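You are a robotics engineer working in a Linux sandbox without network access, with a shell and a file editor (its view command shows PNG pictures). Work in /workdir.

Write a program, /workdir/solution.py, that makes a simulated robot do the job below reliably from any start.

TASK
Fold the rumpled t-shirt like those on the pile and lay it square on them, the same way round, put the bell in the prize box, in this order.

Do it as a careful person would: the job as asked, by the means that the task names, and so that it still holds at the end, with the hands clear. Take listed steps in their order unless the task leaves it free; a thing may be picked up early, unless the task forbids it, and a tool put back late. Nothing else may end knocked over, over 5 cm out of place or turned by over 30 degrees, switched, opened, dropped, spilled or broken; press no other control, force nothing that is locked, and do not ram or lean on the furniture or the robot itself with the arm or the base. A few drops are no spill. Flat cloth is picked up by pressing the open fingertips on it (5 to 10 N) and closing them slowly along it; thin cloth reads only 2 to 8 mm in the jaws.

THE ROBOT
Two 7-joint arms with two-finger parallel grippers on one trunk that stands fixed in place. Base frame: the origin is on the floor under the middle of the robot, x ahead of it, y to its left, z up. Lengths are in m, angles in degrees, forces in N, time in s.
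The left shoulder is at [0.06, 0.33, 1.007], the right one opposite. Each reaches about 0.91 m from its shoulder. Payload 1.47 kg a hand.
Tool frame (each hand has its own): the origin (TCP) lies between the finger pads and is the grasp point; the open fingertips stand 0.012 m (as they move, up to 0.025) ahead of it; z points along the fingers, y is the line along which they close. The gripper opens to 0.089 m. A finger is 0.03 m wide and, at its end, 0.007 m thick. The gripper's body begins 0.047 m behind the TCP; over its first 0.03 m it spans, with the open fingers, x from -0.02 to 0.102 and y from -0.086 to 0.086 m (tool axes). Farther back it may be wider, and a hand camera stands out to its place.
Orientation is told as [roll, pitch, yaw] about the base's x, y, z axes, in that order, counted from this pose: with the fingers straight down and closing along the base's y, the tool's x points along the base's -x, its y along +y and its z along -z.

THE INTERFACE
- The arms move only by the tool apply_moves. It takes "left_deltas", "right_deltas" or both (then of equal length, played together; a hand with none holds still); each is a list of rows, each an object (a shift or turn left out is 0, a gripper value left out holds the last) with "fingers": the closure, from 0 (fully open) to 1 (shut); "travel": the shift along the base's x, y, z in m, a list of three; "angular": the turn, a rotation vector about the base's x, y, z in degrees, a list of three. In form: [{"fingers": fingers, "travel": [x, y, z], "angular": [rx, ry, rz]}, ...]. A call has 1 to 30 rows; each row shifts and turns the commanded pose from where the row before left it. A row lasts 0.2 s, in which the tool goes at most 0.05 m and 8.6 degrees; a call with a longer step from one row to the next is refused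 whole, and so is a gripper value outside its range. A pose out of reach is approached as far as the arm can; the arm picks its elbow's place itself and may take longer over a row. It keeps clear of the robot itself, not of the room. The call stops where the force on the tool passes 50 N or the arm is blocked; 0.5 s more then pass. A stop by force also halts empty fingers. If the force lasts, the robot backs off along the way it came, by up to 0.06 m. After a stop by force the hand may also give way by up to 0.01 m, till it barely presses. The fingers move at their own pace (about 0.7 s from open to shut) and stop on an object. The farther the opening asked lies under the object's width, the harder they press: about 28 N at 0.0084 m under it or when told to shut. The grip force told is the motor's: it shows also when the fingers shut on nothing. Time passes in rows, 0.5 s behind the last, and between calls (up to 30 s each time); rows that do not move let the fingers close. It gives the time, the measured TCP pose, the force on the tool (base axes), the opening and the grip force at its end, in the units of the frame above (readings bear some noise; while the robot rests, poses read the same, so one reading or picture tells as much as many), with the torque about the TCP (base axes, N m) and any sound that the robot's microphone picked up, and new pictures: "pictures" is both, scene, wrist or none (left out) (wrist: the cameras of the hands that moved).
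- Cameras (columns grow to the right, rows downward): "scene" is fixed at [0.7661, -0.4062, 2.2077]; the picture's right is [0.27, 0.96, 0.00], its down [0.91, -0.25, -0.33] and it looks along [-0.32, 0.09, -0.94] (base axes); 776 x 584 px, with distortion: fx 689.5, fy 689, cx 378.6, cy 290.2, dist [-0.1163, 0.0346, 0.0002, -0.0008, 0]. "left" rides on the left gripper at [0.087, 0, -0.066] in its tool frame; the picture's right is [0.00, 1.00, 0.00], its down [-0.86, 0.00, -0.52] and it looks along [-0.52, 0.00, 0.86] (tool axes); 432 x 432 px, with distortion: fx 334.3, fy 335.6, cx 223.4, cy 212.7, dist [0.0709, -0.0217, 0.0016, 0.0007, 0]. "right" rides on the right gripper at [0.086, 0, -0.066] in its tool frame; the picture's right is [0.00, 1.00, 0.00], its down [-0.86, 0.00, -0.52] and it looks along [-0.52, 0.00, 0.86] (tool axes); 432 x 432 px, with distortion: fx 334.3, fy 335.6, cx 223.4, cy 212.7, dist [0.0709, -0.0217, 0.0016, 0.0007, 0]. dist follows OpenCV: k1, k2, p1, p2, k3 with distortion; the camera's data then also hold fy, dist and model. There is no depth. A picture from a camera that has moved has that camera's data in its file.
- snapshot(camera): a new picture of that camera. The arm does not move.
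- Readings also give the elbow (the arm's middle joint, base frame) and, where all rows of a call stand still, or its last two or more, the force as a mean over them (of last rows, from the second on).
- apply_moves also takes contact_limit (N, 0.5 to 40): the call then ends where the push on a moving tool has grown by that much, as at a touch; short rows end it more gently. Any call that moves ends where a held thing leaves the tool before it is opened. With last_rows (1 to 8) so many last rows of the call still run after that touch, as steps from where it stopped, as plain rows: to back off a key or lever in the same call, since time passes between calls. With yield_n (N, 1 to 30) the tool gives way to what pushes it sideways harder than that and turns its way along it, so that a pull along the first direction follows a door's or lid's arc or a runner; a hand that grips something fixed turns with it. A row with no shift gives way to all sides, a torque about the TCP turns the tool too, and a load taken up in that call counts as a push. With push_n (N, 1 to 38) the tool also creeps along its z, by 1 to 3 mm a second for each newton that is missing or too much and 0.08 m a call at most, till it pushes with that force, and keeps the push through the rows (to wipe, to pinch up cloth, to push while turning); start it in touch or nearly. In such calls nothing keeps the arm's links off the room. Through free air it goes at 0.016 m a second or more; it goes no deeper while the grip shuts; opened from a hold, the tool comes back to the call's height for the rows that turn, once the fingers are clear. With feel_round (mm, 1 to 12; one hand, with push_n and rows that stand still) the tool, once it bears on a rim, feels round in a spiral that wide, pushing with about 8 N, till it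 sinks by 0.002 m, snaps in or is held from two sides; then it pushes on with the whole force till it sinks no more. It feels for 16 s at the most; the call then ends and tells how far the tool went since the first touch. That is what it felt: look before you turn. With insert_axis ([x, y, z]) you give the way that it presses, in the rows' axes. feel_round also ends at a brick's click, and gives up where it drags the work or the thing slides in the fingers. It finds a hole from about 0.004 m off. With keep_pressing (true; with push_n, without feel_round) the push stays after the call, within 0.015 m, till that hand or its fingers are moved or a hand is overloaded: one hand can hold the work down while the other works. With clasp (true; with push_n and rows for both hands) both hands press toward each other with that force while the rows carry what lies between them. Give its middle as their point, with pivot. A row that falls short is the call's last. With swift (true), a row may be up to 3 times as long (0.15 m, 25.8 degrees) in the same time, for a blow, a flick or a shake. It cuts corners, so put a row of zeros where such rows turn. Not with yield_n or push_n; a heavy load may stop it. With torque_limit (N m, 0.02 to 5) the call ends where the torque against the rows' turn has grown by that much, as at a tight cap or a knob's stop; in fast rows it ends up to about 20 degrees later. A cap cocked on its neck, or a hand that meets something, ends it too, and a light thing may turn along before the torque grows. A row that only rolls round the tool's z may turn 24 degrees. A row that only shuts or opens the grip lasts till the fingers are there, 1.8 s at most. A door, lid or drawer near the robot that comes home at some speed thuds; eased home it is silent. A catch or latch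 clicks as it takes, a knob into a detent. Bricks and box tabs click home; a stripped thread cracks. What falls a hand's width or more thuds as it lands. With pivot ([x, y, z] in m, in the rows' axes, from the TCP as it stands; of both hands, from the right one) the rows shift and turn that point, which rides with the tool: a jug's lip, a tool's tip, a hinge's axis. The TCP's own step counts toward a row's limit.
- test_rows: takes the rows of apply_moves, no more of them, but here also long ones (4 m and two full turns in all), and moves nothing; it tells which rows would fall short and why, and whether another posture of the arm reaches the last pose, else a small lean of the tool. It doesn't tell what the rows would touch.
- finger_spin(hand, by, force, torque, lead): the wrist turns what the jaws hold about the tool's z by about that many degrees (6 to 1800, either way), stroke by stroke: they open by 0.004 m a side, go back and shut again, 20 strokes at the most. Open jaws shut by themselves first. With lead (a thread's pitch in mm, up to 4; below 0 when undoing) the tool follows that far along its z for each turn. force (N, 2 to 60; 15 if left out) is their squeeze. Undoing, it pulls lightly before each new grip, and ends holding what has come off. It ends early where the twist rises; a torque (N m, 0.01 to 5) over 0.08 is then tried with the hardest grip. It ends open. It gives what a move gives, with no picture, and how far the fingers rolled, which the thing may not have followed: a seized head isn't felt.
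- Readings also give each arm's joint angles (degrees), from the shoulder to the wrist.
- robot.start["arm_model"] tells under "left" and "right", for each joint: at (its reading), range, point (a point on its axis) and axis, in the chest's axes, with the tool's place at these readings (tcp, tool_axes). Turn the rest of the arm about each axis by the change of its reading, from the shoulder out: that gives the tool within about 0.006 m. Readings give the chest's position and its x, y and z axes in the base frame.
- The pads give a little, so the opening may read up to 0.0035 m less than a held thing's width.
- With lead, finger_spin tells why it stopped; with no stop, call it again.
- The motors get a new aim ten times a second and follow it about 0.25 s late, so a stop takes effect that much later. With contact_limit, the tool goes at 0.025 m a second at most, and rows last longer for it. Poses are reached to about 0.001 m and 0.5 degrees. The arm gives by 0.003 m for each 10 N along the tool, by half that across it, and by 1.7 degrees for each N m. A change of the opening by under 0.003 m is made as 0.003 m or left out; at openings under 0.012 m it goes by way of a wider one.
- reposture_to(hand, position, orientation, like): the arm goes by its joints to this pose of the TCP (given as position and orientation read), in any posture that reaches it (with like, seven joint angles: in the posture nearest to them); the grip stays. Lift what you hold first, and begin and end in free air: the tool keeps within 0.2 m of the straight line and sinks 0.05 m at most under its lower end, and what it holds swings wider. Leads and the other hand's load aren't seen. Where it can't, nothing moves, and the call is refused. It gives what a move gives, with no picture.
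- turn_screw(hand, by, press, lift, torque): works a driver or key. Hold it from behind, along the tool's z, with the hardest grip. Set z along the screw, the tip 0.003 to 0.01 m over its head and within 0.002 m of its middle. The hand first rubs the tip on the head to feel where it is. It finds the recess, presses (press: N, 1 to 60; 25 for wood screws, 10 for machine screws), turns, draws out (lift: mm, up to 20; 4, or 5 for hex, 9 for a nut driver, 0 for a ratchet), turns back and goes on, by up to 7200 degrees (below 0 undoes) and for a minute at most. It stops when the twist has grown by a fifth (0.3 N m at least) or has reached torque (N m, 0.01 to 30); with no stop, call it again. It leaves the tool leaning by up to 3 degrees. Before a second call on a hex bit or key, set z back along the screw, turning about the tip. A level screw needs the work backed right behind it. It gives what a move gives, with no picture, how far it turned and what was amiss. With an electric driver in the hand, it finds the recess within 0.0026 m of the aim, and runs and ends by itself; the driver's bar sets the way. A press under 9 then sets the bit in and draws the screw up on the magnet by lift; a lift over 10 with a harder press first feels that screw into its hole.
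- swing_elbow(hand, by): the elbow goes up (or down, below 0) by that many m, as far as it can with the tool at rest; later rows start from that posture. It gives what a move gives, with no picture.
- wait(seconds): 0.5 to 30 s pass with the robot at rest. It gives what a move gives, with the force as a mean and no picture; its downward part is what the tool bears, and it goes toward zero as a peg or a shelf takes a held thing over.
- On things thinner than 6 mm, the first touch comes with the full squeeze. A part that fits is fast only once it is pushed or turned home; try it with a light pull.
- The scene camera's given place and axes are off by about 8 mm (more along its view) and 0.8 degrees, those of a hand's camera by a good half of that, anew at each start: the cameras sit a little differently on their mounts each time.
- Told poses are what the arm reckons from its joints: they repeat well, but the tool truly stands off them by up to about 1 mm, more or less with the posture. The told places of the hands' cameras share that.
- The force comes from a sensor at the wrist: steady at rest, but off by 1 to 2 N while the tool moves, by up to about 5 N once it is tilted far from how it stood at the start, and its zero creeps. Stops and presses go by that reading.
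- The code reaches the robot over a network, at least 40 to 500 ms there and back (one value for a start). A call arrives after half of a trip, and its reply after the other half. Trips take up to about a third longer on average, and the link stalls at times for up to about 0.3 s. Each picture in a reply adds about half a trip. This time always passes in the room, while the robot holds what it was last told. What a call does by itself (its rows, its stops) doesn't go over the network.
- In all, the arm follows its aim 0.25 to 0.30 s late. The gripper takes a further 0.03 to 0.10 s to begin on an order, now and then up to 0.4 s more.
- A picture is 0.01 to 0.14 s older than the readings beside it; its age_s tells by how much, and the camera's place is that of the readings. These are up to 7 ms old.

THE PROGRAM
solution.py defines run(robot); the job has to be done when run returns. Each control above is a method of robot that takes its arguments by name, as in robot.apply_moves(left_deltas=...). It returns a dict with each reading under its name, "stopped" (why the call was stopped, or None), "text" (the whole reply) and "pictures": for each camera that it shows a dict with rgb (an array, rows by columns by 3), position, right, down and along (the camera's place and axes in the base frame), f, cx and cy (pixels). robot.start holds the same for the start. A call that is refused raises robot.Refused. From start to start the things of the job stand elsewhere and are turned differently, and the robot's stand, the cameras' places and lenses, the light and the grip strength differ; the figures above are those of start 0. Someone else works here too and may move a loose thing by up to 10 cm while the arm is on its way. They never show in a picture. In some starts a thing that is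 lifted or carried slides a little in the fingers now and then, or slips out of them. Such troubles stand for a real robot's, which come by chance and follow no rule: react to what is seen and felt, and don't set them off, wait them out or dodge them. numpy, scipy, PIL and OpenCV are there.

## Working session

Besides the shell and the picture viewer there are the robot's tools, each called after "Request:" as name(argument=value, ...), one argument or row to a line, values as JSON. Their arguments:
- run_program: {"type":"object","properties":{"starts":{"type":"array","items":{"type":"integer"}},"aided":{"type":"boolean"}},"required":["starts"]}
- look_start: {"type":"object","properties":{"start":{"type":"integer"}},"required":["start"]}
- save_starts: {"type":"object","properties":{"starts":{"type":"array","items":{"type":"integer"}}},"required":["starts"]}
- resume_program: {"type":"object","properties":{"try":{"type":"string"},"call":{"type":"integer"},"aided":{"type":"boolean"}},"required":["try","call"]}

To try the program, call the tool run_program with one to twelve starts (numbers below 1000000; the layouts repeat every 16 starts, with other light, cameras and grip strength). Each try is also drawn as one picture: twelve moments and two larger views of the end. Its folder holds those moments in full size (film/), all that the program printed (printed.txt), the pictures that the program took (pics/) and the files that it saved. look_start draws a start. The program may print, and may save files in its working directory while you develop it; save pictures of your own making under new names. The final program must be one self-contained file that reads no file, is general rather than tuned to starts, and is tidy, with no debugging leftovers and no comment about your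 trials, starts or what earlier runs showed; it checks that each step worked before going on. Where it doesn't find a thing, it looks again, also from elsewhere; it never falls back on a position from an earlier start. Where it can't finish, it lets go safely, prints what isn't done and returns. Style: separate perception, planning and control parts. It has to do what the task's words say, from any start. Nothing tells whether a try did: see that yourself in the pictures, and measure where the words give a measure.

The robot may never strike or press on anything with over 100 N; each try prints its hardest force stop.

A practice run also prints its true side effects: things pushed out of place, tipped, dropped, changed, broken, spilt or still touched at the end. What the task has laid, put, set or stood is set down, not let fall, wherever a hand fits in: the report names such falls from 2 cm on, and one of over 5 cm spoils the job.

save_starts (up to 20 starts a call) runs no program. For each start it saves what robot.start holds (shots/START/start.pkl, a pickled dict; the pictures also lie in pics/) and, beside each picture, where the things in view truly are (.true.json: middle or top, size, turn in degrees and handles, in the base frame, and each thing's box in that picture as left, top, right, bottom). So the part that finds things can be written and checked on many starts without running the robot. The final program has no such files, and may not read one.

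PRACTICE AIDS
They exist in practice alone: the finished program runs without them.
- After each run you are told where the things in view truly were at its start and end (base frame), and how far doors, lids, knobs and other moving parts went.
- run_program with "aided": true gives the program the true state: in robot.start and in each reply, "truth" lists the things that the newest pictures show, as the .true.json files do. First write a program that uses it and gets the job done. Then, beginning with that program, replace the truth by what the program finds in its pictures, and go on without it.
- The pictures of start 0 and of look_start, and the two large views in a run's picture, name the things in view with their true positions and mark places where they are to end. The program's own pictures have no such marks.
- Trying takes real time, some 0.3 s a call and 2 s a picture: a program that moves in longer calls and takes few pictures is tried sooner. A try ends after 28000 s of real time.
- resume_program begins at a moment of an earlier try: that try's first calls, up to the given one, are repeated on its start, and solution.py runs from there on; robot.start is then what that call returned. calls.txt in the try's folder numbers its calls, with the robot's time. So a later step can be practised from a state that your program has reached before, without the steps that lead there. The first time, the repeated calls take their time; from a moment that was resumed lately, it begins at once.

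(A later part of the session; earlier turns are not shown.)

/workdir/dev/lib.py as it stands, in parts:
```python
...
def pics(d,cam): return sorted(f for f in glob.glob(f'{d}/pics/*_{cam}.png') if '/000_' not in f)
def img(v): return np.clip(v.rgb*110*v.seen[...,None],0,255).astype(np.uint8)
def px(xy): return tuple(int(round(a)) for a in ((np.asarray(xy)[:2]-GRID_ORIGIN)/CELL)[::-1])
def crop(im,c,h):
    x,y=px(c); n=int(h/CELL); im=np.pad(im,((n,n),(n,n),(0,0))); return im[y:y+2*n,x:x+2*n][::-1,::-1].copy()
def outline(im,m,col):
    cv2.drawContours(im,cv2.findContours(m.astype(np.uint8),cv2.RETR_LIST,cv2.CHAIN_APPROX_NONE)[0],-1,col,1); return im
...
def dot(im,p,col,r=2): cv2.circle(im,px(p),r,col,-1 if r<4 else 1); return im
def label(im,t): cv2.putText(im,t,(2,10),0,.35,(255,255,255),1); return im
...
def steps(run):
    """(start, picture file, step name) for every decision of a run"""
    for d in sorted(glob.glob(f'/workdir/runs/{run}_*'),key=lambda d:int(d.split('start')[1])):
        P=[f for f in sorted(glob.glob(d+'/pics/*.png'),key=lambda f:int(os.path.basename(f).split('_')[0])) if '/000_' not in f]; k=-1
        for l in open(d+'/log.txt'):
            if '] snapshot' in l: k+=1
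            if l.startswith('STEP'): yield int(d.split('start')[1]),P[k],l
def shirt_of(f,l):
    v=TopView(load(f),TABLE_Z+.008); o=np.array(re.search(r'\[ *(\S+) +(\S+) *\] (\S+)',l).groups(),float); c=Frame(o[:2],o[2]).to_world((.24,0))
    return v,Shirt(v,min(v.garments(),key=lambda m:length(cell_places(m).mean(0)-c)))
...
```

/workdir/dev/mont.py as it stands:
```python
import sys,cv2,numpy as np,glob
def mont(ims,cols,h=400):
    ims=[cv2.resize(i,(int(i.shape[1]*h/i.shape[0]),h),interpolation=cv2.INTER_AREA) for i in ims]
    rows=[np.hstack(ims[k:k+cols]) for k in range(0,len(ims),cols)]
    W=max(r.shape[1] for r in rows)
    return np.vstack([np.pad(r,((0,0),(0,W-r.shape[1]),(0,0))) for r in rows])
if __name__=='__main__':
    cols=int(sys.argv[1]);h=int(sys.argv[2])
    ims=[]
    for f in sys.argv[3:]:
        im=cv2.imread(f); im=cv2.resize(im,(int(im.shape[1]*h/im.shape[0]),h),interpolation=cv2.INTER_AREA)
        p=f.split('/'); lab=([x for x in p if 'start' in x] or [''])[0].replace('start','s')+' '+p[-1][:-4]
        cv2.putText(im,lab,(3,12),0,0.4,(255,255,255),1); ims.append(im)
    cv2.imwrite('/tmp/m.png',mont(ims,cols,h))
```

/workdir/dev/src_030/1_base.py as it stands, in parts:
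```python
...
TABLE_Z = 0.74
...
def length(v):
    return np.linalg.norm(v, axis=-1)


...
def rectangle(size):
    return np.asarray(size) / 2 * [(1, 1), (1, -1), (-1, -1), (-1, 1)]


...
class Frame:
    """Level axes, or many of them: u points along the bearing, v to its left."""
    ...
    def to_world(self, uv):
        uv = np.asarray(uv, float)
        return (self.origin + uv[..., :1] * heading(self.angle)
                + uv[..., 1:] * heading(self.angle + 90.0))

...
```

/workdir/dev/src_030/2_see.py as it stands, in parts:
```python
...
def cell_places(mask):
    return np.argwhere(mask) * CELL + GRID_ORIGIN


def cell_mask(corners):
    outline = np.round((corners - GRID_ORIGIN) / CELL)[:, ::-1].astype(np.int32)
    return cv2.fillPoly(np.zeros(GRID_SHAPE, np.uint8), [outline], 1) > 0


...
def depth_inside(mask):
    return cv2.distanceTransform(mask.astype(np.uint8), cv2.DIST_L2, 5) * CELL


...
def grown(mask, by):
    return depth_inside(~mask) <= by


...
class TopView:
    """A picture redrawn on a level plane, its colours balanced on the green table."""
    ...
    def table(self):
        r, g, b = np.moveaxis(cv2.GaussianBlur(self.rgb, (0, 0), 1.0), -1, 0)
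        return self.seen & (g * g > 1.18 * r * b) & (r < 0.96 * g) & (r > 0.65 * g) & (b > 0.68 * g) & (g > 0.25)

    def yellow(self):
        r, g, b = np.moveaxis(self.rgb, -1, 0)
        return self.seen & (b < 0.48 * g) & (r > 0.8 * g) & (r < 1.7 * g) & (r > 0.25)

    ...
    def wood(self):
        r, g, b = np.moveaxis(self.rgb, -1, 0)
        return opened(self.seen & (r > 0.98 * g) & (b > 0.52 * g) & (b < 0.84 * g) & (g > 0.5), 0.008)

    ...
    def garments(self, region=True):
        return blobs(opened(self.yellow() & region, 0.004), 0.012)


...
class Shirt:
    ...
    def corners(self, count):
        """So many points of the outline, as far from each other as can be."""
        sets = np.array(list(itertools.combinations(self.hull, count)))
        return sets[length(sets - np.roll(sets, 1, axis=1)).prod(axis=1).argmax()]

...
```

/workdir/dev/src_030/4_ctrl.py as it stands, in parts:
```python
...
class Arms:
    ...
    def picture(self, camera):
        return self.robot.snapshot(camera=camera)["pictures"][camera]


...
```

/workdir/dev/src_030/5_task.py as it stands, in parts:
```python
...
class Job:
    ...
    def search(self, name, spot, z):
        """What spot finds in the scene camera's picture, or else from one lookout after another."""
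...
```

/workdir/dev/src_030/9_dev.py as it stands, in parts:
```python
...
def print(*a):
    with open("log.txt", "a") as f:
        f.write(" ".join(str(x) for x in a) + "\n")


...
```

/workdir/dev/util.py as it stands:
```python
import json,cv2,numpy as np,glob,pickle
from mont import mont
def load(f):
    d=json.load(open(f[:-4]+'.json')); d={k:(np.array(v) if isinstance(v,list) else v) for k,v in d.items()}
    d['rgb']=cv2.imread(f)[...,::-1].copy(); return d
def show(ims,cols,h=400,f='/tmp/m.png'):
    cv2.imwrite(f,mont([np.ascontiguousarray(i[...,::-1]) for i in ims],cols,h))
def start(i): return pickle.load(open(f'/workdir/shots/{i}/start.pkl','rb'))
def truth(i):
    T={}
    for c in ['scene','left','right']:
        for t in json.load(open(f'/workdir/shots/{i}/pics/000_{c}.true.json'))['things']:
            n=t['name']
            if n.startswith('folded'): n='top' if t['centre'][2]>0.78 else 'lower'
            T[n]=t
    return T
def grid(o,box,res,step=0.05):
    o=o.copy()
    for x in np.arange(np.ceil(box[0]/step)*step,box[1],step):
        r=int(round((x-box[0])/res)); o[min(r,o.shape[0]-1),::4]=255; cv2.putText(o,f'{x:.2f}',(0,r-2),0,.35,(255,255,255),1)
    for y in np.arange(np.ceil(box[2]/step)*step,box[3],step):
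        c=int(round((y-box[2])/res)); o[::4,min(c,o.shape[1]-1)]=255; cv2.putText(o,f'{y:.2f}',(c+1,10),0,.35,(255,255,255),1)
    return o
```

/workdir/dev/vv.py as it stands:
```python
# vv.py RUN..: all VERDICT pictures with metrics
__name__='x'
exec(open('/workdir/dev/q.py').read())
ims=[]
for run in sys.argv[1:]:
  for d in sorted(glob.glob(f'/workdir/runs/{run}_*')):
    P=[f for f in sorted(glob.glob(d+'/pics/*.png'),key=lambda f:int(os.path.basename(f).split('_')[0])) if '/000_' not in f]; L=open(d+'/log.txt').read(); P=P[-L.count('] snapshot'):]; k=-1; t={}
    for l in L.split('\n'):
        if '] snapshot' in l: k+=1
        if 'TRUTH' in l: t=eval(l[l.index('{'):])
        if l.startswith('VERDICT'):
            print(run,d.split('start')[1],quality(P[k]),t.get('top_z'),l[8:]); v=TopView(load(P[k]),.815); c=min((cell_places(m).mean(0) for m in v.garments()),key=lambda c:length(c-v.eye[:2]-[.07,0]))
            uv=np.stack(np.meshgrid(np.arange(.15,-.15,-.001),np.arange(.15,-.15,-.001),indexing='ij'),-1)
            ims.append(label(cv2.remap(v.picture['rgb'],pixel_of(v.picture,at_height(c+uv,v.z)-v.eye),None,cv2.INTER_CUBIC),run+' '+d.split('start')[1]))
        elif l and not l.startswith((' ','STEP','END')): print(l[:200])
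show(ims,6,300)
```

View /tmp/m1.png

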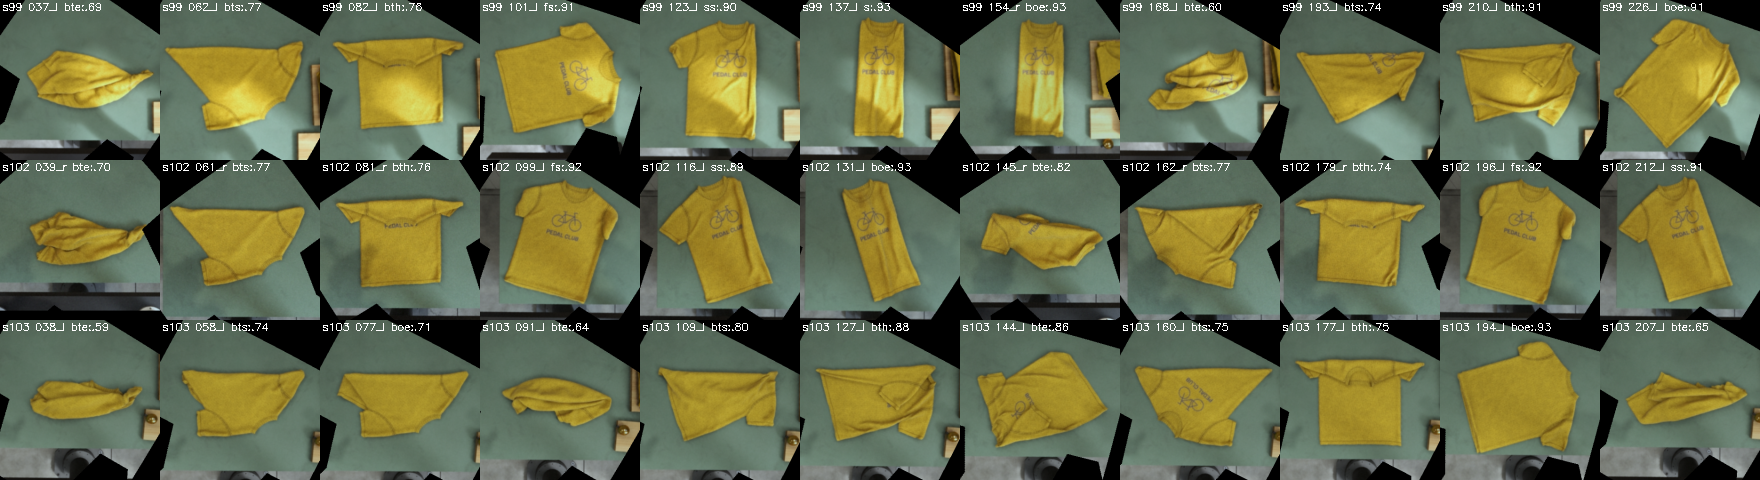

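```bash
cd /workdir/runs/030_start99; grep -v "^ *\[" log.txt | grep -v "^   hold" | cut -c1-260 | head -70; cat ../../dev/lib.py | head -40
```

```text
   pile Pile(frame=Frame(origin=array([ 0.54194324, -0.40445579]), angle=2.683774948120117), size=array([0.23839449, 0.21310975]), board=Frame(origin=array([ 0.54712842, -0.40107217]), angle=2.683774948120117), board_size=array([0.25818521, 0.24398209]), print
STEP by one end match 0.335 (1, -1) False True [0.69  0.511] -120 [0.168 0.215 0.206]
STEP by two ends match 0.698 (1, -1) True True [0.502 0.288] -99 [0.528 0.29  0.315]
STEP by the sleeves match 0.775 (-1,) False True [ 0.654 -0.234] 91 [0.579 0.387 0.539]
STEP by the hem match 0.766 () False True [0.353 0.034] 2 [0.548 0.378 0.556]
STEP first side match 0.916 () True True [0.438 0.383] -76 [0.412 0.543 0.423]
   first side {1: (np.float64(-10.0), [0.0, 0.5, 0.2, 1.5]), -1: (np.float64(0.0), [0.0, 0.7, 0.1, 0.6])}
      >> left hand out of reach, approached as far as the arm can: row 15 (row 15: the arm would meet the other arm; short by 0.015 m and 0.0 degrees)
Trying again: the left hand fell short of its aim.
STEP second side match 0.905 (-1,) True True [0.269 0.012] -3 [0.365 0.524 0.486]
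   strip [[-3.0, -2.0, -2.0, -1.0, -1.0, -0.0, 1.0], [-2.0, 3.0, -4.0, -4.0, 1.0, 1.0, -1.0]] 0.006 0.5
STEP stack match 0.934 (1, -1) True True [0.271 0.   ] -3 [0.52  0.495 0.202]
   pile Pile(frame=Frame(origin=array([ 0.54262185, -0.4045183 ]), angle=2.7702157497406006), size=array([0.23839449, 0.21310975]), board=Frame(origin=array([ 0.54704907, -0.40101379]), angle=2.7702157497406006), board_size=array([0.25818521, 0.24398209]), pri
   pile Pile(frame=Frame(origin=array([ 0.54300876, -0.3485581 ]), angle=2.2311747074127197), size=array([0.23839449, 0.21310975]), board=Frame(origin=array([ 0.54744611, -0.34545013]), angle=2.2311747074127197), board_size=array([0.25818521, 0.24398209]), pri
   strip [[-14.0, -8.0, -4.0, -2.0, -11.0, -10.0, -1.0], [-8.0, -6.0, -6.0, -5.0, -3.0, -1.0, 1.0]] 0.032 0.488
Trying again: the t-shirt no longer lies as it did.
   strip [[-14.0, -8.0, -4.0, -2.0, -11.0, -10.0, -1.0], [-8.0, -6.0, -6.0, -5.0, -3.0, -1.0, 2.0]] 0.032 0.489
STEP by one end match 0.93 (1, -1) True True [ 0.739 -0.021] -183 [0.507 0.485 0.2  ]
STEP by two ends match 0.608 (1, -1) False True [0.407 0.259] -71 [0.441 0.308 0.208]
   pile Pile(frame=Frame(origin=array([ 0.54346053, -0.39944095]), angle=2.7927024364471436), size=array([0.23839449, 0.21310975]), board=Frame(origin=array([ 0.54803436, -0.39670557]), angle=2.7927024364471436), board_size=array([0.25818521, 0.24398209]), pri
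STEP by the sleeves match 0.749 (1, -1) True True [0.679 0.279] -89 [0.538 0.335 0.473]
STEP by the hem match 0.913 (1,) False True [0.602 0.278] -83 [0.491 0.51  0.346]
STEP by one end match 0.915 () False True [0.355 0.325] -45 [0.385 0.543 0.414]
STEP by two ends match 0.747 (1, -1) True True [0.466 0.289] -94 [0.235 0.527 0.347]
STEP by the sleeves match 0.763 (-1,) False True [ 0.655 -0.22 ] 93 [0.572 0.371 0.489]
STEP by two ends match 0.803 () True True [0.364 0.035] -5 [0.504 0.53  0.408]
STEP by the sleeves match 0.694 (1, -1) False True [ 0.652 -0.229] 90 [0.548 0.36  0.469]
STEP by the hem match 0.703 (1,) True True [0.842 0.105] -152 [0.48  0.37  0.533]
STEP first side match 0.913 () True True [0.352 0.32 ] -44 [0.409 0.413 0.555]
   first side {1: (np.float64(-20.0), [0.0, 193.1, 0.1, 2.0]), -1: (np.float64(0.0), [0.0, 0.7, 0.1, 0.6])}
STEP second side match 0.888 (-1,) True True [ 0.255 -0.023] -2 [0.387 0.535 0.48 ]
   strip [[-9.0, -4.0, -3.0, -1.0, -3.0, -2.0, 1.0], [-8.0, -6.0, -4.0, -2.0, -1.0, 0.0, 0.0]] 0.022 0.485
STEP by one end match 0.957 (1, -1) True True [ 0.731 -0.041] -182 [0.504 0.48  0.194]
STEP by two ends match 0.584 (1, -1) True True [0.475 0.201] -81 [0.342 0.208 0.364]
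STEP by one end match 0.631 (1,) False True [0.83  0.137] -138 [0.404 0.381 0.382]
STEP by two ends match 0.644 (1, -1) True True [0.529 0.284] -99 [0.554 0.26  0.41 ]
STEP by the sleeves match 0.772 (1,) True True [0.616 0.322] -90 [0.578 0.539 0.382]
STEP by the hem match 0.725 () True True [0.553 0.293] -88 [0.556 0.572 0.373]
STEP by one end match 0.913 () False True [0.362 0.329] -43 [0.396 0.56  0.423]
STEP by two ends match 0.771 (1, -1) True True [0.394 0.281] -73 [0.27  0.337 0.531]
STEP by one end match 0.661 (1, -1) False True [0.639 0.275] -92 [0.566 0.372 0.44 ]
Not done: the t-shirt does not lie folded on the pile.
   bell [0.241, -0.3, 0.744, 14.411, 0.0, 0.0]
   bell [0.236, -0.3, 0.744, 19.673, 0.0, 0.0]
END real 5613
import glob,sys,os
sys.path.insert(0,'/workdir/dev')
for _f in sorted(glob.glob('/workdir/dev/src/[1-5]_*.py')): exec(compile(open(_f).read(),_f,'exec'))
from util import *
def pics(d,cam): return sorted(f for f in glob.glob(f'{d}/pics/*_{cam}.png') if '/000_' not in f)
def img(v): return np.clip(v.rgb*110*v.seen[...,None],0,255).astype(np.uint8)
def px(xy): return tuple(int(round(a)) for a in ((np.asarray(xy)[:2]-GRID_ORIGIN)/CELL)[::-1])
def crop(im,c,h):
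    x,y=px(c); n=int(h/CELL); im=np.pad(im,((n,n),(n,n),(0,0))); return im[y:y+2*n,x:x+2*n][::-1,::-1].copy()
def outline(im,m,col):
    cv2.drawContours(im,cv2.findContours(m.astype(np.uint8),cv2.RETR_LIST,cv2.CHAIN_APPROX_NONE)[0],-1,col,1); return im
def poly(im,p,col,closed=True): cv2.polylines(im,[np.array([px(q) for q in p])],closed,col,1); return im
def dot(im,p,col,r=2): cv2.circle(im,px(p),r,col,-1 if r<4 else 1); return im
def label(im,t): cv2.putText(im,t,(2,10),0,.35,(255,255,255),1); return im
np.set_printoptions(precision=3,suppress=True,linewidth=170)
import re
def steps(run):
    """(start, picture file, step name) for every decision of a run"""
    for d in sorted(glob.glob(f'/workdir/runs/{run}_*'),key=lambda d:int(d.split('start')[1])):
        P=[f for f in sorted(glob.glob(d+'/pics/*.png'),key=lambda f:int(os.path.basename(f).split('_')[0])) if '/000_' not in f]; k=-1
        for l in open(d+'/log.txt'):
            if '] snapshot' in l: k+=1
            if l.startswith('STEP'): yield int(d.split('start')[1]),P[k],l
def shirt_of(f,l):
    v=TopView(load(f),TABLE_Z+.008); o=np.array(re.search(r'\[ *(\S+) +(\S+) *\] (\S+)',l).groups(),float); c=Frame(o[:2],o[2]).to_world((.24,0))
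    return v,Shirt(v,min(v.garments(),key=lambda m:length(cell_places(m).mean(0)-c)))
def why(H):
    out=''
    for h,t in sorted(H.tracks.items()):
        out+=f"      {h[0]} "+' '.join(f'({p[0]:.2f},{p[1]:.2f};{p[3]-outward(h,p):.0f},{p[4]:.0f},{p[5]:.0f})' for p in t[[0,min(4,len(t)-3),-1]])
    if len(H.tracks)==2:
        R=np.array([0.03,0.03,0.042,0.05,0.055,0.05,0.045,0.055,0.06,0.08]); a,b=(arm_balls(h,H.tracks[h]) for h in HANDS)
        g=length(a[:,:,None]-b[:,None])-R[:,None]-R
        out+='  gaps '+' '.join(f'{x.min()*1000:.0f}:{x.argmin()//10}{x.argmin()%10}' for x in g)
    return out+f' c={H.cost:.1f}'
```

```bash
cd /workdir/dev; cat > ink.py <<'E'
exec(open('/workdir/dev/lib.py').read())
ims=[]
for n,f,l in steps('030'):
    if n==99 and any(k in l for k in ('0.934','0.93 ','0.957','0.916','0.905','0.915')):
        v,s=shirt_of(f,l); im=img(v); a=crop(im,s.middle,.3)
        for p in s.ink: im[px(p)[::-1]]=(255,0,0)
        ims+=[label(np.vstack([a,crop(im,s.middle,.3)]),os.path.basename(f))]
        raw=v.picture['rgb']; print(f,len(s.ink),[(raw[...,c]>=250).sum() for c in range(3)])
cv2.imwrite('/tmp/m.png',np.hstack(ims)[...,::-1])
E
python3 ink.py
```

```text
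/workdir/runs/030_start99/pics/101_left.png 3655 [np.int64(0), np.int64(0), np.int64(0)]
/workdir/runs/030_start99/pics/123_left.png 3595 [np.int64(0), np.int64(0), np.int64(0)]
/workdir/runs/030_start99/pics/137_left.png 2712 [np.int64(0), np.int64(0), np.int64(0)]
/workdir/runs/030_start99/pics/154_right.png 3548 [np.int64(13281), np.int64(2631), np.int64(0)]
/workdir/runs/030_start99/pics/226_left.png 55 [np.int64(0), np.int64(0), np.int64(0)]
/workdir/runs/030_start99/pics/352_right.png 2414 [np.int64(3), np.int64(0), np.int64(0)]
```

View /tmp/m.png

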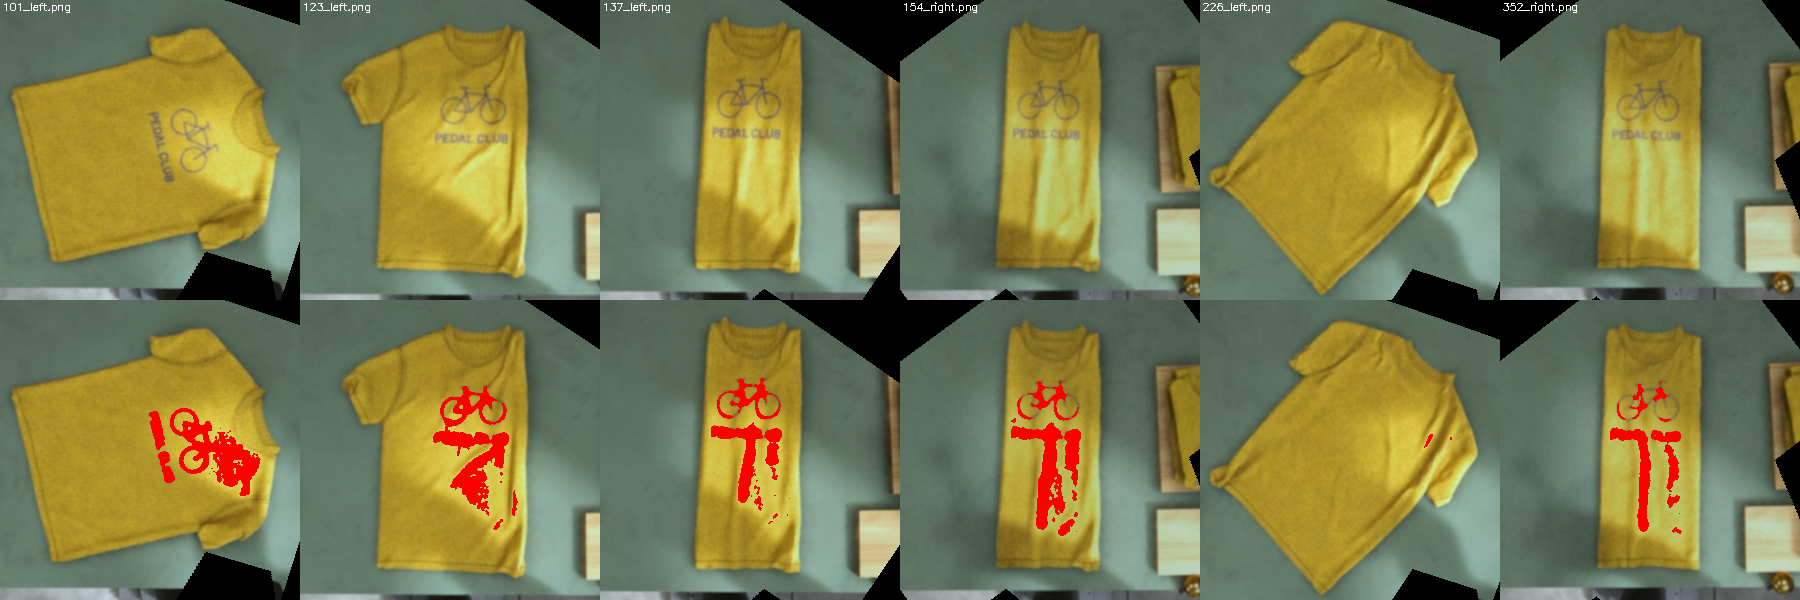

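```bash
cd /workdir/dev; ls ../shots | wc -l; nproc; cat > ink2.py <<'E'
exec(open('/workdir/dev/lib.py').read())
import pickle
out=[]
for run in ('016','022','024','025','026','030'):
    try:
        for n,f,l in steps(run):
            v=TopView(load(f),TABLE_Z+.008); m=re.search(r'\[ *(\S+) +(\S+) *\] (\S+)',l)
            if not m or not v.garments(): continue
            o=np.array(m.groups(),float); c=Frame(o[:2],o[2]).to_world((.24,0))
            mask=min(v.garments(),key=lambda m:length(cell_places(m).mean(0)-c))
            s=ndimage.find_objects(grown(mask,.05).astype(int))[0]
            out.append(dict(run=run,n=n,f=f,l=l,rgb=v.rgb[s].copy(),mask=mask[s].copy(),s=s))
    except Exception as e: print(run,e)
pickle.dump(out,open('/tmp/ink.pkl','wb')); print(len(out))
E
time python3 ink2.py
```

```text
16
2
747
real	2m12.081s
user	2m1.350s
sys	0m13.761s
```

```bash
cd /workdir/dev; cat > ink3.py <<'E'
exec(open('/workdir/dev/lib.py').read())
import pickle
D=pickle.load(open('/tmp/ink.pkl','rb'))
def old(rgb,mask):
    _,g,b=np.moveaxis(rgb,-1,0); inner=depth_inside(mask)>.012
    return inner & (b / g > np.median((b / g)[mask]) + 0.14) & (b > 0.9 * np.median(b[mask]))
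def new(rgb,mask,t=.12,k=.92):
    r,g,b=np.moveaxis(rgb,-1,0); inner=depth_inside(mask)>.012
    R,G,B=np.moveaxis(cv2.medianBlur(cv2.convertScaleAbs(rgb,alpha=100),35)/100+1e-3,-1,0)
    return inner&(b/g>B/G+t)&(r<k*R)&(b>.9*B)
for d in D:
    d['o']=old(d['rgb'],d['mask']); d['w']=new(d['rgb'],d['mask']); d['k']=re.match(r'STEP (.*) match',d['l'])[1]; d['m']=float(re.search(r'match (\S+)',d['l'])[1])
up=[d for d in D if d['k'] in('first side','second side','stack')]
dn=[d for d in D if d['k']=='by one end' and d['m']>.85 and '() False' in d['l']]
for name,S in(('up',up),('down',dn)):
    print(name,len(S),[np.percentile([d[k].sum() for d in S],(0,2,10,50,90,98,100)).round() for k in 'ow'])
S=sorted(up,key=lambda d:d['w'].sum()); sel=S[:4]+S[-3:]+sorted(up,key=lambda d:-d['o'].sum())[:6]+sorted(dn,key=lambda d:-d['w'].sum())[:2]+[d for d in D if d['n']==99 and ('154_' in d['f'])]
ims=[]
for d in sel:
    im=np.clip(d['rgb']*110,0,255).astype(np.uint8); im[d['o']]=(255,0,0); im[d['w']]=(0,0,255)
    ims.append(label(cv2.resize(im[::-1,::-1],(230,260),interpolation=cv2.INTER_AREA),f"{d['n']} {d['o'].sum()} {d['w'].sum()}"))
cv2.imwrite('/tmp/m.png',np.vstack([np.hstack(ims[:8]),np.hstack(ims[8:16])])[...,::-1])
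E
python3 ink3.py
```

```text
up 252 [array([ 785., 1249., 1340., 1457., 1560., 1764., 4411.]), array([ 233.,  685.,  818., 1022., 1139., 1172., 1190.])]
down 15 [array([  0.,   0.,   0.,   0.,  34., 267., 350.]), array([0., 0., 0., 0., 0., 0., 0.])]
```

View /tmp/m.png

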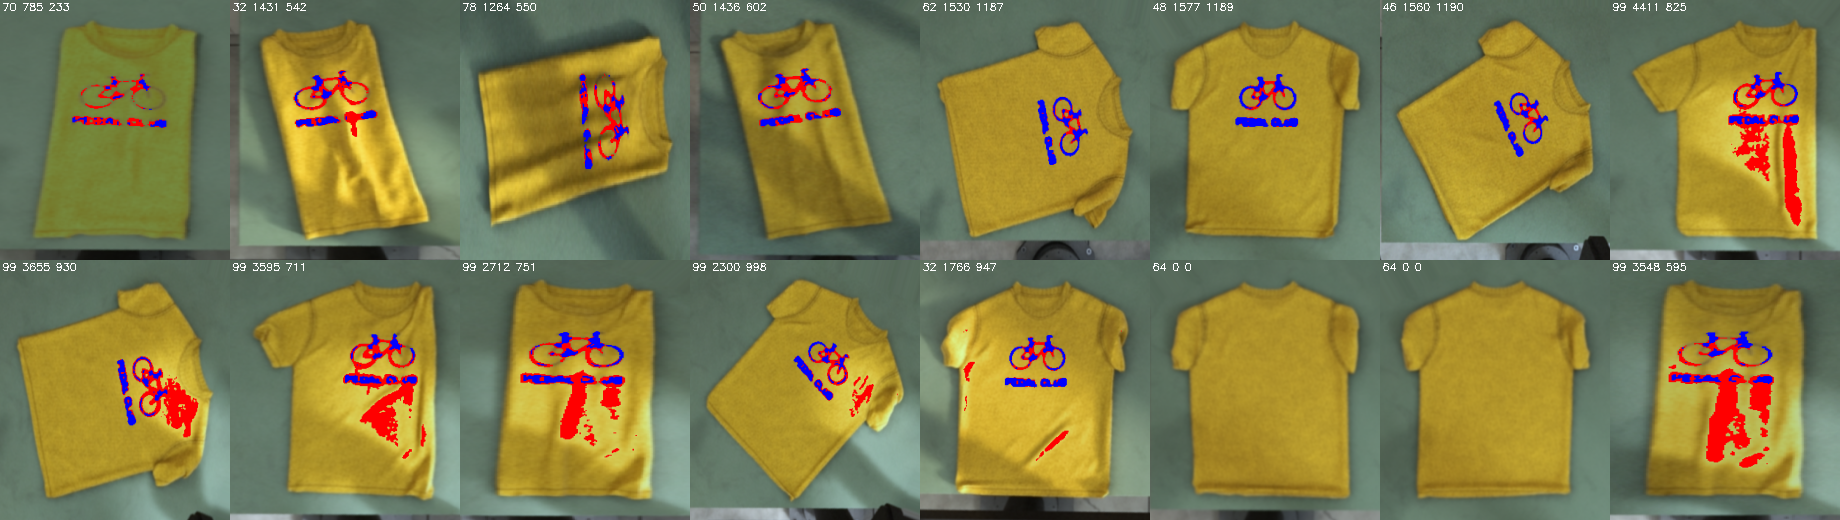

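```bash
cd /workdir/dev; sed -i '/^S=sorted/,$d' ink3.py; cat >> ink3.py <<'E'
for d in up:
    o=np.array(re.search(r'\[ *(\S+) +(\S+) *\] (\S+)',d['l']).groups(),float); F=Frame(o[:2],o[2])
    d['zone']=cell_mask(F.to_world(rectangle((.18,.2))+[.32,0]))[d['s']]
for t,k in [(.12,.92),(.1,.97),(.08,.97),(.06,.97),(.08,1.0),(.06,1.0),(.05,.95)]:
    U=[new(d['rgb'],d['mask'],t,k) for d in up]
    print(t,k,np.percentile([u.sum() for u in U],(0,1,2,10,50,100)).round(),'false',np.sort([(u&~d['zone']).sum() for u,d in zip(U,up)])[-6:],'down',max(new(d['rgb'],d['mask'],t,k).sum() for d in dn))
print('yellow margin', sorted([(round(float(np.percentile((d['rgb'][...,2]/d['rgb'][...,1])[(depth_inside(d['mask'])>.008)&~d['zone']],99.5)),2),d['n']) for d in up])[-14:])
E
python3 ink3.py
```

```text
up 252 [array([ 785., 1249., 1340., 1457., 1560., 1764., 4411.]), array([ 233.,  685.,  818., 1022., 1139., 1172., 1190.])]
down 15 [array([  0.,   0.,   0.,   0.,  34., 267., 350.]), array([0., 0., 0., 0., 0., 0., 0.])]
0.12 0.92 [ 233.  577.  685.  818. 1022. 1190.] false [ 0  0  0  3  8 28] down 0
0.1 0.97 [ 564.  814.  922. 1089. 1299. 1477.] false [ 4  6  6 14 24 36] down 0
0.08 0.97 [ 690.  967. 1052. 1247. 1494. 1667.] false [17 24 25 31 37 39] down 4
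0.06 0.97 [ 784. 1067. 1155. 1383. 1645. 1879.] false [ 39  50  50  62  69 109] down 34
0.08 1.0 [ 873. 1051. 1133. 1335. 1534. 1732.] false [41 42 48 48 50 50] down 4
0.06 1.0 [ 966. 1207. 1267. 1510. 1738. 1975.] false [ 91  93  99 106 113 120] down 39
0.05 0.95 [ 503. 1028. 1113. 1309. 1582. 1845.] false [ 71  78  85  97 105 144] down 55
yellow margin [(0.39, 4), (0.39, 32), (0.39, 74), (0.4, 0), (0.4, 10), (0.42, 1), (0.44, 1), (0.44, 99), (0.44, 99), (0.45, 70), (0.47, 32), (0.49, 99), (0.53, 99), (0.58, 99)]
```

```bash
cd /workdir/dev; grep -h "strip" ../runs/030_start102/log.txt; grep -h -A1 "STEP by the sleeves" ../runs/030_start103/log.txt | cut -c1-200| head -2;  grep -h "hold by the sleeves" ../runs/030_start103/log.txt | head -1; cat > t.py <<'E'
exec(open('/workdir/dev/lib.py').read())
ims=[]
for n,f,l in steps('030'):
    b=os.path.basename(f)[:3]
    if (n==103 and b in('038','058','077','109')) or (n==102 and b in ('099','116','131')) or (n==99 and int(b)>230):
        v,s=shirt_of(f,l); im=outline(img(v),s.mask,(255,0,0))
        for p in s.corners(3): dot(im,p,(0,0,255),5)
        ims.append(label(cv2.resize(crop(im,s.middle,.36),(260,260),interpolation=cv2.INTER_AREA),f'{n} {b} '+l[5:20]))
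while len(ims)%7: ims.append(ims[0]*0)
cv2.imwrite('/tmp/m.png',np.vstack([np.hstack(ims[i:i+7]) for i in range(0,len(ims),7)])[...,::-1])
E
python3 t.py
```

```text
   strip [[-3.0, -2.0, -1.0, -0.0, 1.0, 2.0, 3.0], [7.0, 0.0, -1.0, -1.0, 0.0, 2.0, 5.0]] 0.019 0.498
   strip [[-1.0, -1.0, -2.0, -3.0, -4.0, -5.0, -6.0], [-1.0, -3.0, -1.0, -0.0, -2.0, -2.0, -2.0]] 0.006 0.491
   strip [[-2.0, -2.0, -2.0, -2.0, -4.0, -5.0, -5.0], [-1.0, -3.0, -3.0, -2.0, -4.0, -5.0, -5.0]] 0.008 0.486
STEP by the sleeves match 0.746 (-1,) False True [ 0.651 -0.169] 90 [0.512 0.282 0.516]
  [44] park>withdraw>travel>move t=121 rt=8 | l [0.23,0.69,1.079] [65,0,0] w=88.7 F=[0.0,-0.1,-0.2] q=[-44,-16,-17,110,-5,85,4] 
   hold by the sleeves 0.1 {'left': [[0.74, 0.31, 0.74, -90.62, 0.0, 0.0], [0.28, 0.31, 1.13, -90.0, 0.0, 0.0], [0.72, 0.33, 0.75, -90.0, -0.0, -0.0]], 'right': [[0.73, -0.19, 0.74, 89.38, 0.0, 0.0], [0.28, -0.19, 1.13, 90.0, -0.0, 0.0], [0.72, -0.2, 0.75, 90.0, -0.0, 0.0]]}
```

View /tmp/m.png

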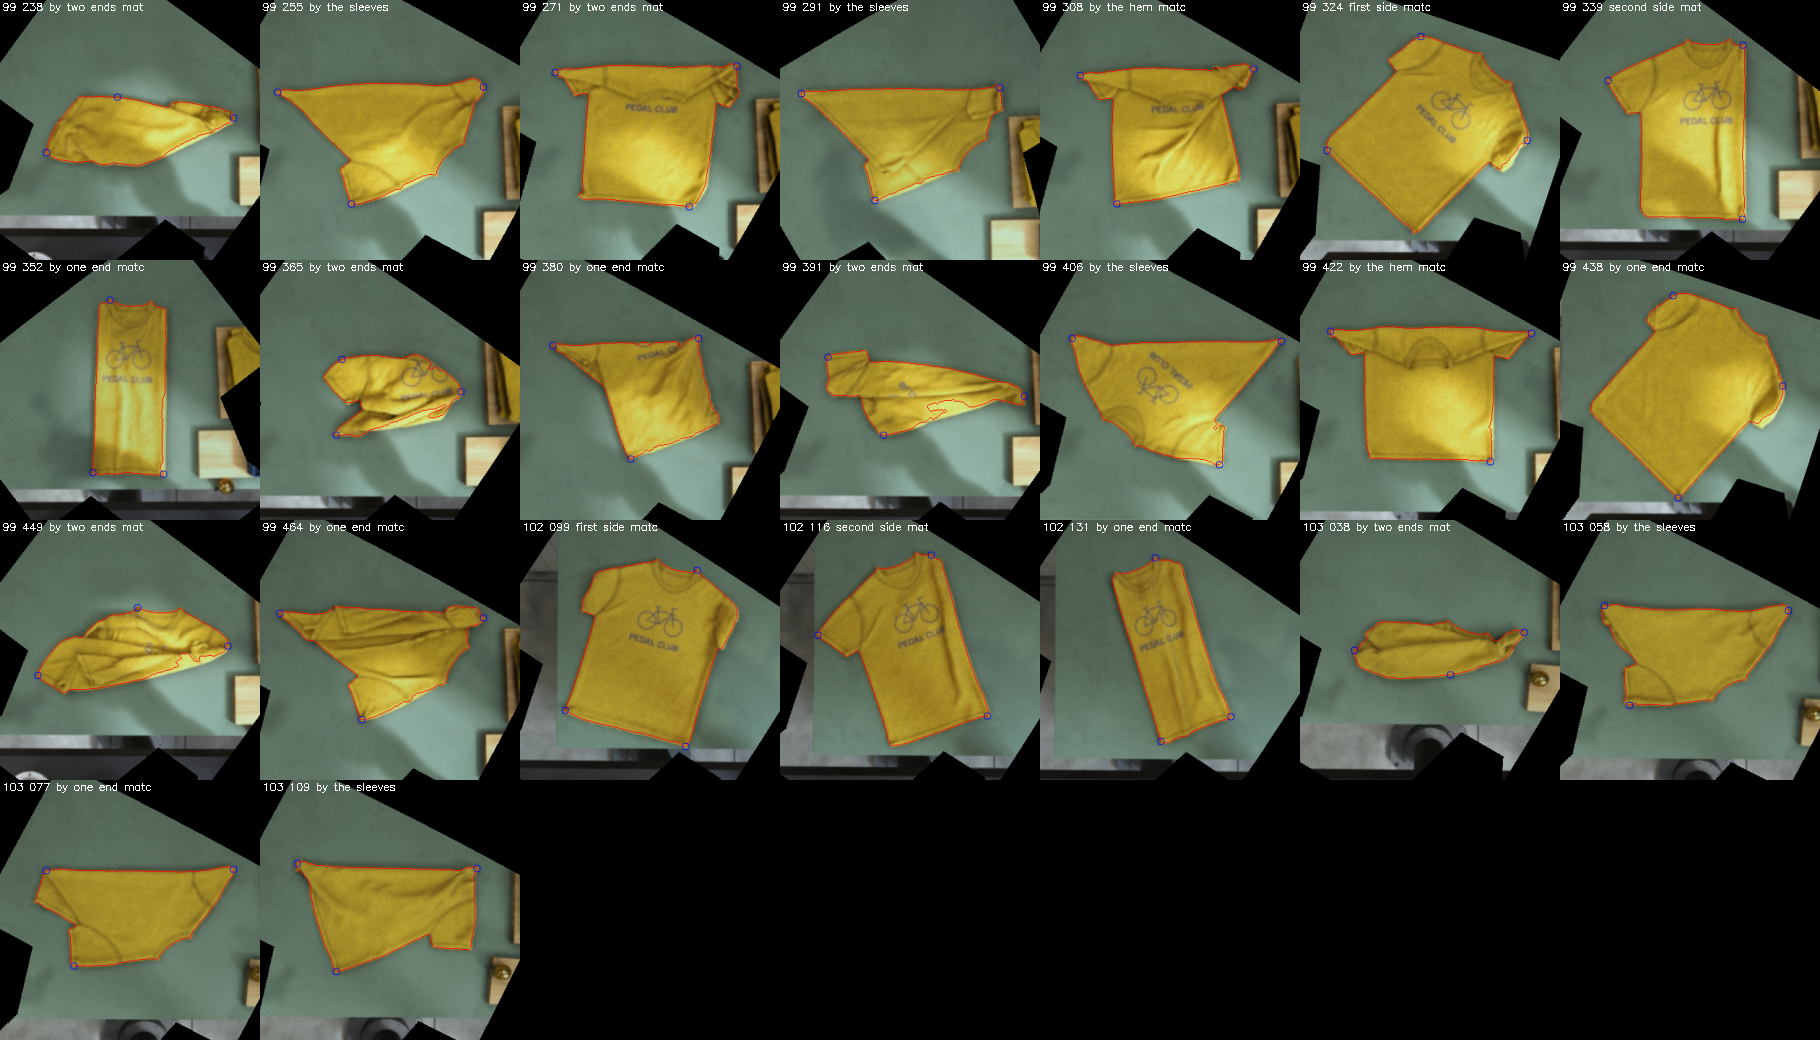

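```bash
cd /workdir/dev; grep -n "def show" -A8 util.py; python3 vv.py 030 >/dev/null; ls -la /tmp/*.png | tail -5
```

```text
6:def show(ims,cols,h=400,f='/tmp/m.png'):
7-    cv2.imwrite(f,mont([np.ascontiguousarray(i[...,::-1]) for i in ims],cols,h))
8-def start(i): return pickle.load(open(f'/workdir/shots/{i}/start.pkl','rb'))
9-def truth(i):
10-    T={}
11-    for c in ['scene','left','right']:
12-        for t in json.load(open(f'/workdir/shots/{i}/pics/000_{c}.true.json'))['things']:
13-            n=t['name']
14-            if n.startswith('folded'): n='top' if t['centre'][2]>0.78 else 'lower'
-rw-r--r-- 1 agent agent 2736820 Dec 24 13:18 /tmp/m.png
-rw-r--r-- 1 agent agent 2585078 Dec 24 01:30 /tmp/m0.png
-rw-r--r-- 1 agent agent 1083165 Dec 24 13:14 /tmp/m1.png
-rw-r--r-- 1 agent agent 2627403 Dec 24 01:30 /tmp/m2.png
-rw-r--r-- 1 agent agent 2587040 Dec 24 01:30 /tmp/m3.png
```

View /tmp/m.png

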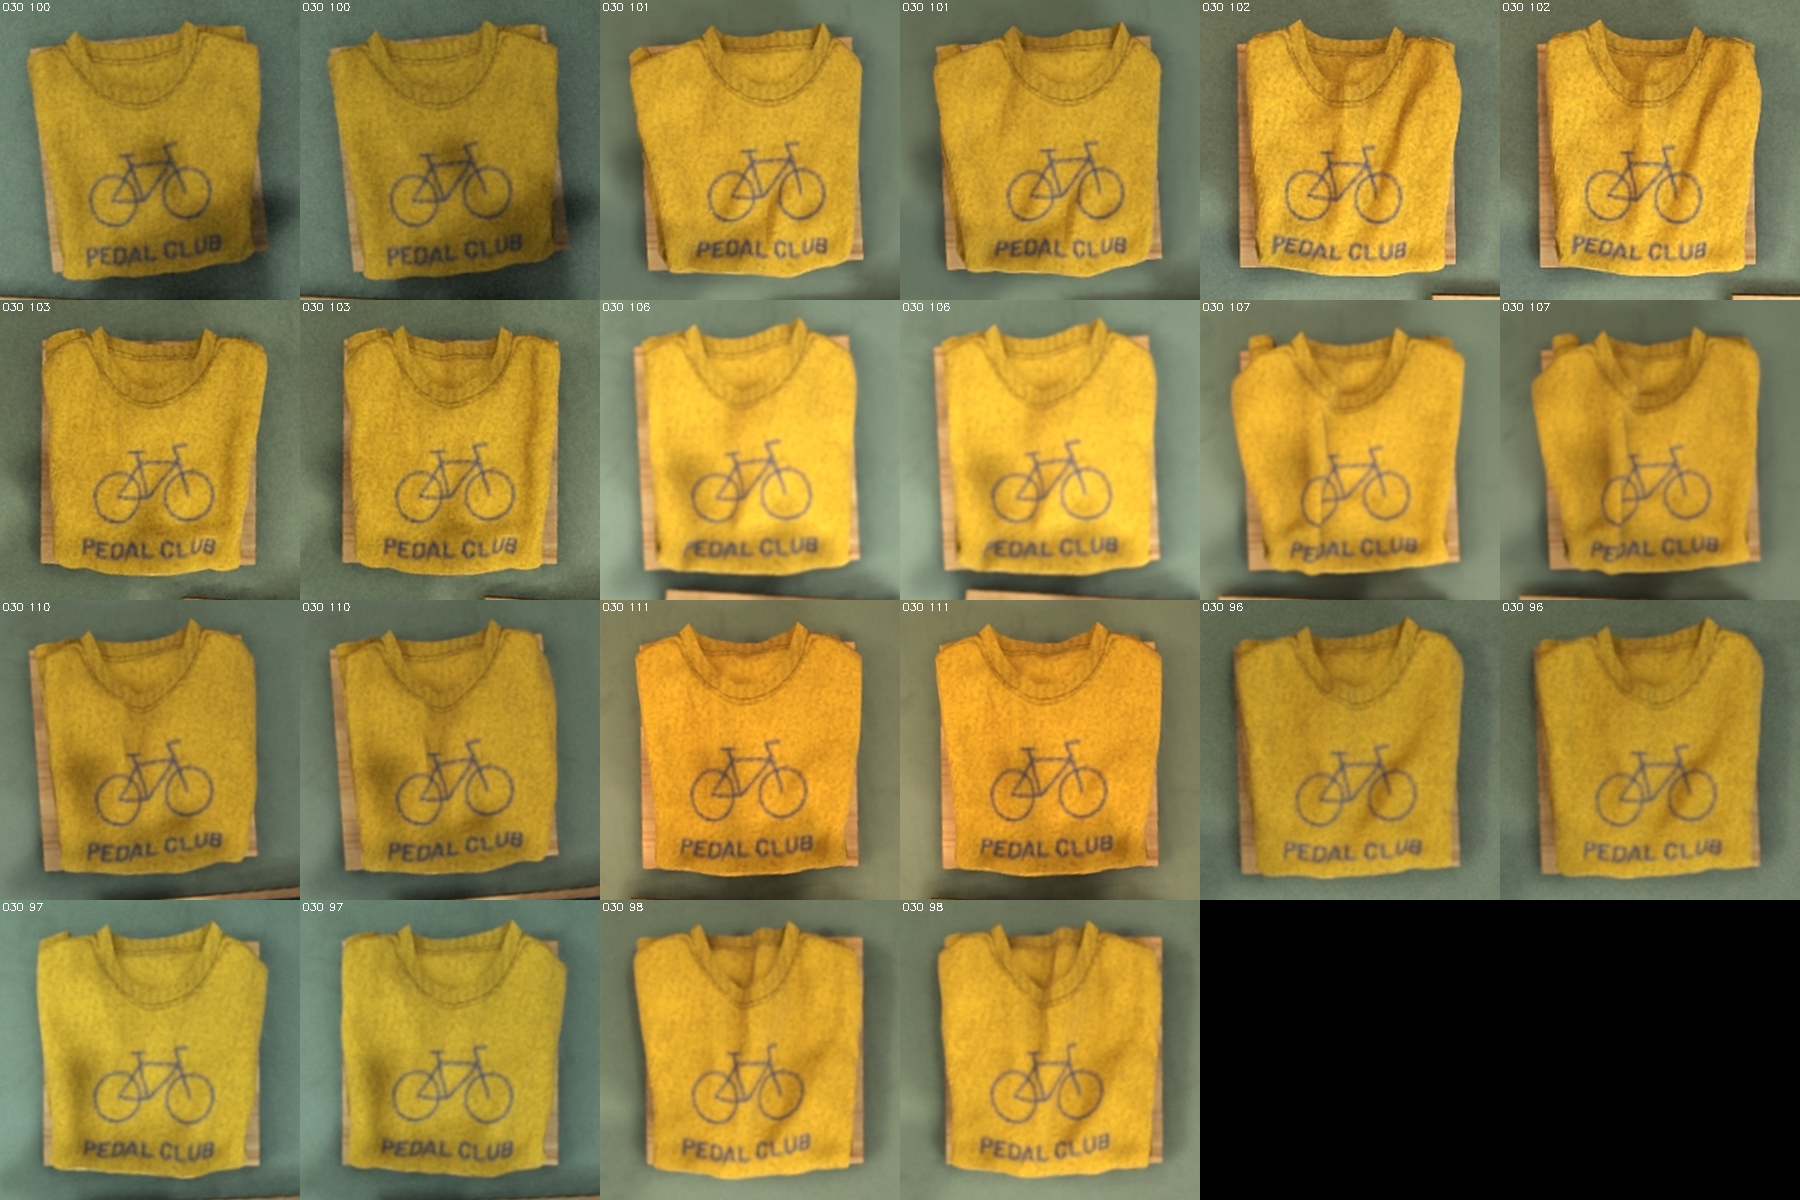

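```bash
cd /workdir/dev; cat > t.py <<'E'
exec(open('/workdir/dev/lib.py').read())
ims=[]
for f in ['030_start99/pics/391_left','030_start99/pics/154_right','030_start99/pics/339_left']:
    F=glob.glob('/workdir/runs/'+f[:20]+'*.png')[0]; v=TopView(load(F),TABLE_Z+.008); r,g,b=np.moveaxis(v.rgb,-1,0); m=v.garments()[0]
    lost=grown(m,.012)&~v.yellow()&(r>g)&(b<.7*g); w=v.wood()&~grown(m,.02)
    for name,k in (('cloth',m),('lost',lost),('wood',w),('table',v.table())):
        print(name,k.sum(),'g',np.percentile(g[k],(5,50,95)).round(2),'r/g',np.percentile((r/g)[k],(5,50,95)).round(2),'b/g',np.percentile((b/g)[k],(5,50,95)).round(2),'g-b',np.percentile((g-b)[k],(5,50,95)).round(2))
rows=[]
for d in sorted(glob.glob('/workdir/runs/0[23]*')):
    P=pics(d,'right')
    if len(P)<3: continue
    v=TopView(load(P[0]),TABLE_Z+.02); r,g,b=np.moveaxis(v.rgb,-1,0); w=depth_inside(v.wood())>.006; m=depth_inside(v.yellow())>.006
    if w.sum()>500 and m.any(): rows.append((round(float(np.percentile((g-b)[w],99)),2),round(float(np.median(g[w])),2),round(float(np.percentile((b/g)[w],1)),2),round(float(np.median((g-b)[m])),2),round(float(np.median(g[m])),2),d[-11:]))
print(len(rows)); print(*sorted(rows)[-8:],sep='\n')
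E
python3 t.py
```

```text
cloth 16580 g [0.98 1.36 1.83] r/g [1.06 1.18 1.26] b/g [0.26 0.3  0.45] g-b [0.65 0.96 1.13]
lost 1048 g [0.81 1.05 1.79] r/g [1.01 1.07 1.15] b/g [0.49 0.55 0.65] g-b [0.31 0.47 0.85]
wood 4427 g [0.59 1.51 1.95] r/g [0.99 1.12 1.28] b/g [0.6  0.71 0.79] g-b [0.21 0.4  0.48]
table 79954 g [0.9  1.   1.58] r/g [0.81 0.82 0.84] b/g [0.84 0.86 0.93] g-b [0.11 0.14 0.15]
cloth 21956 g [0.95 1.31 1.81] r/g [0.94 1.15 1.22] b/g [0.28 0.34 0.58] g-b [0.57 0.85 0.98]
lost 1924 g [0.8  1.09 1.58] r/g [1.01 1.09 1.16] b/g [0.48 0.55 0.66] g-b [0.31 0.5  0.75]
wood 3055 g [0.66 1.08 1.69] r/g [1.   1.16 1.26] b/g [0.6  0.67 0.76] g-b [0.21 0.36 0.43]
table 76667 g [0.83 1.   1.52] r/g [0.81 0.82 0.88] b/g [0.83 0.86 0.91] g-b [0.11 0.13 0.16]
cloth 36131 g [1.09 1.35 1.91] r/g [1.02 1.18 1.22] b/g [0.26 0.29 0.49] g-b [0.69 0.96 1.12]
lost 1941 g [0.9  1.22 1.74] r/g [1.01 1.09 1.17] b/g [0.48 0.55 0.66] g-b [0.36 0.54 0.84]
wood 5050 g [0.58 1.41 1.94] r/g [0.99 1.11 1.28] b/g [0.58 0.72 0.79] g-b [0.21 0.41 0.48]
table 61982 g [0.88 1.   1.45] r/g [0.81 0.82 0.85] b/g [0.84 0.86 0.91] g-b [0.12 0.14 0.15]
62
(0.54, 1.55, 0.62, 0.96, 1.27, '030_start98')
(0.55, 1.53, 0.6, 1.0, 1.32, '024_start48')
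(0.56, 1.56, 0.6, 0.95, 1.26, '022_start40')
(0.57, 1.47, 0.6, 0.96, 1.27, '030_start99')
(0.57, 1.56, 0.62, 1.05, 1.42, '026_start82')
(0.61, 1.79, 0.59, 1.21, 1.79, '025_start71')
(0.65, 1.63, 0.6, 0.95, 1.32, '024_start50')
(0.8, 1.98, 0.6, 0.97, 1.27, '025_start78')
```

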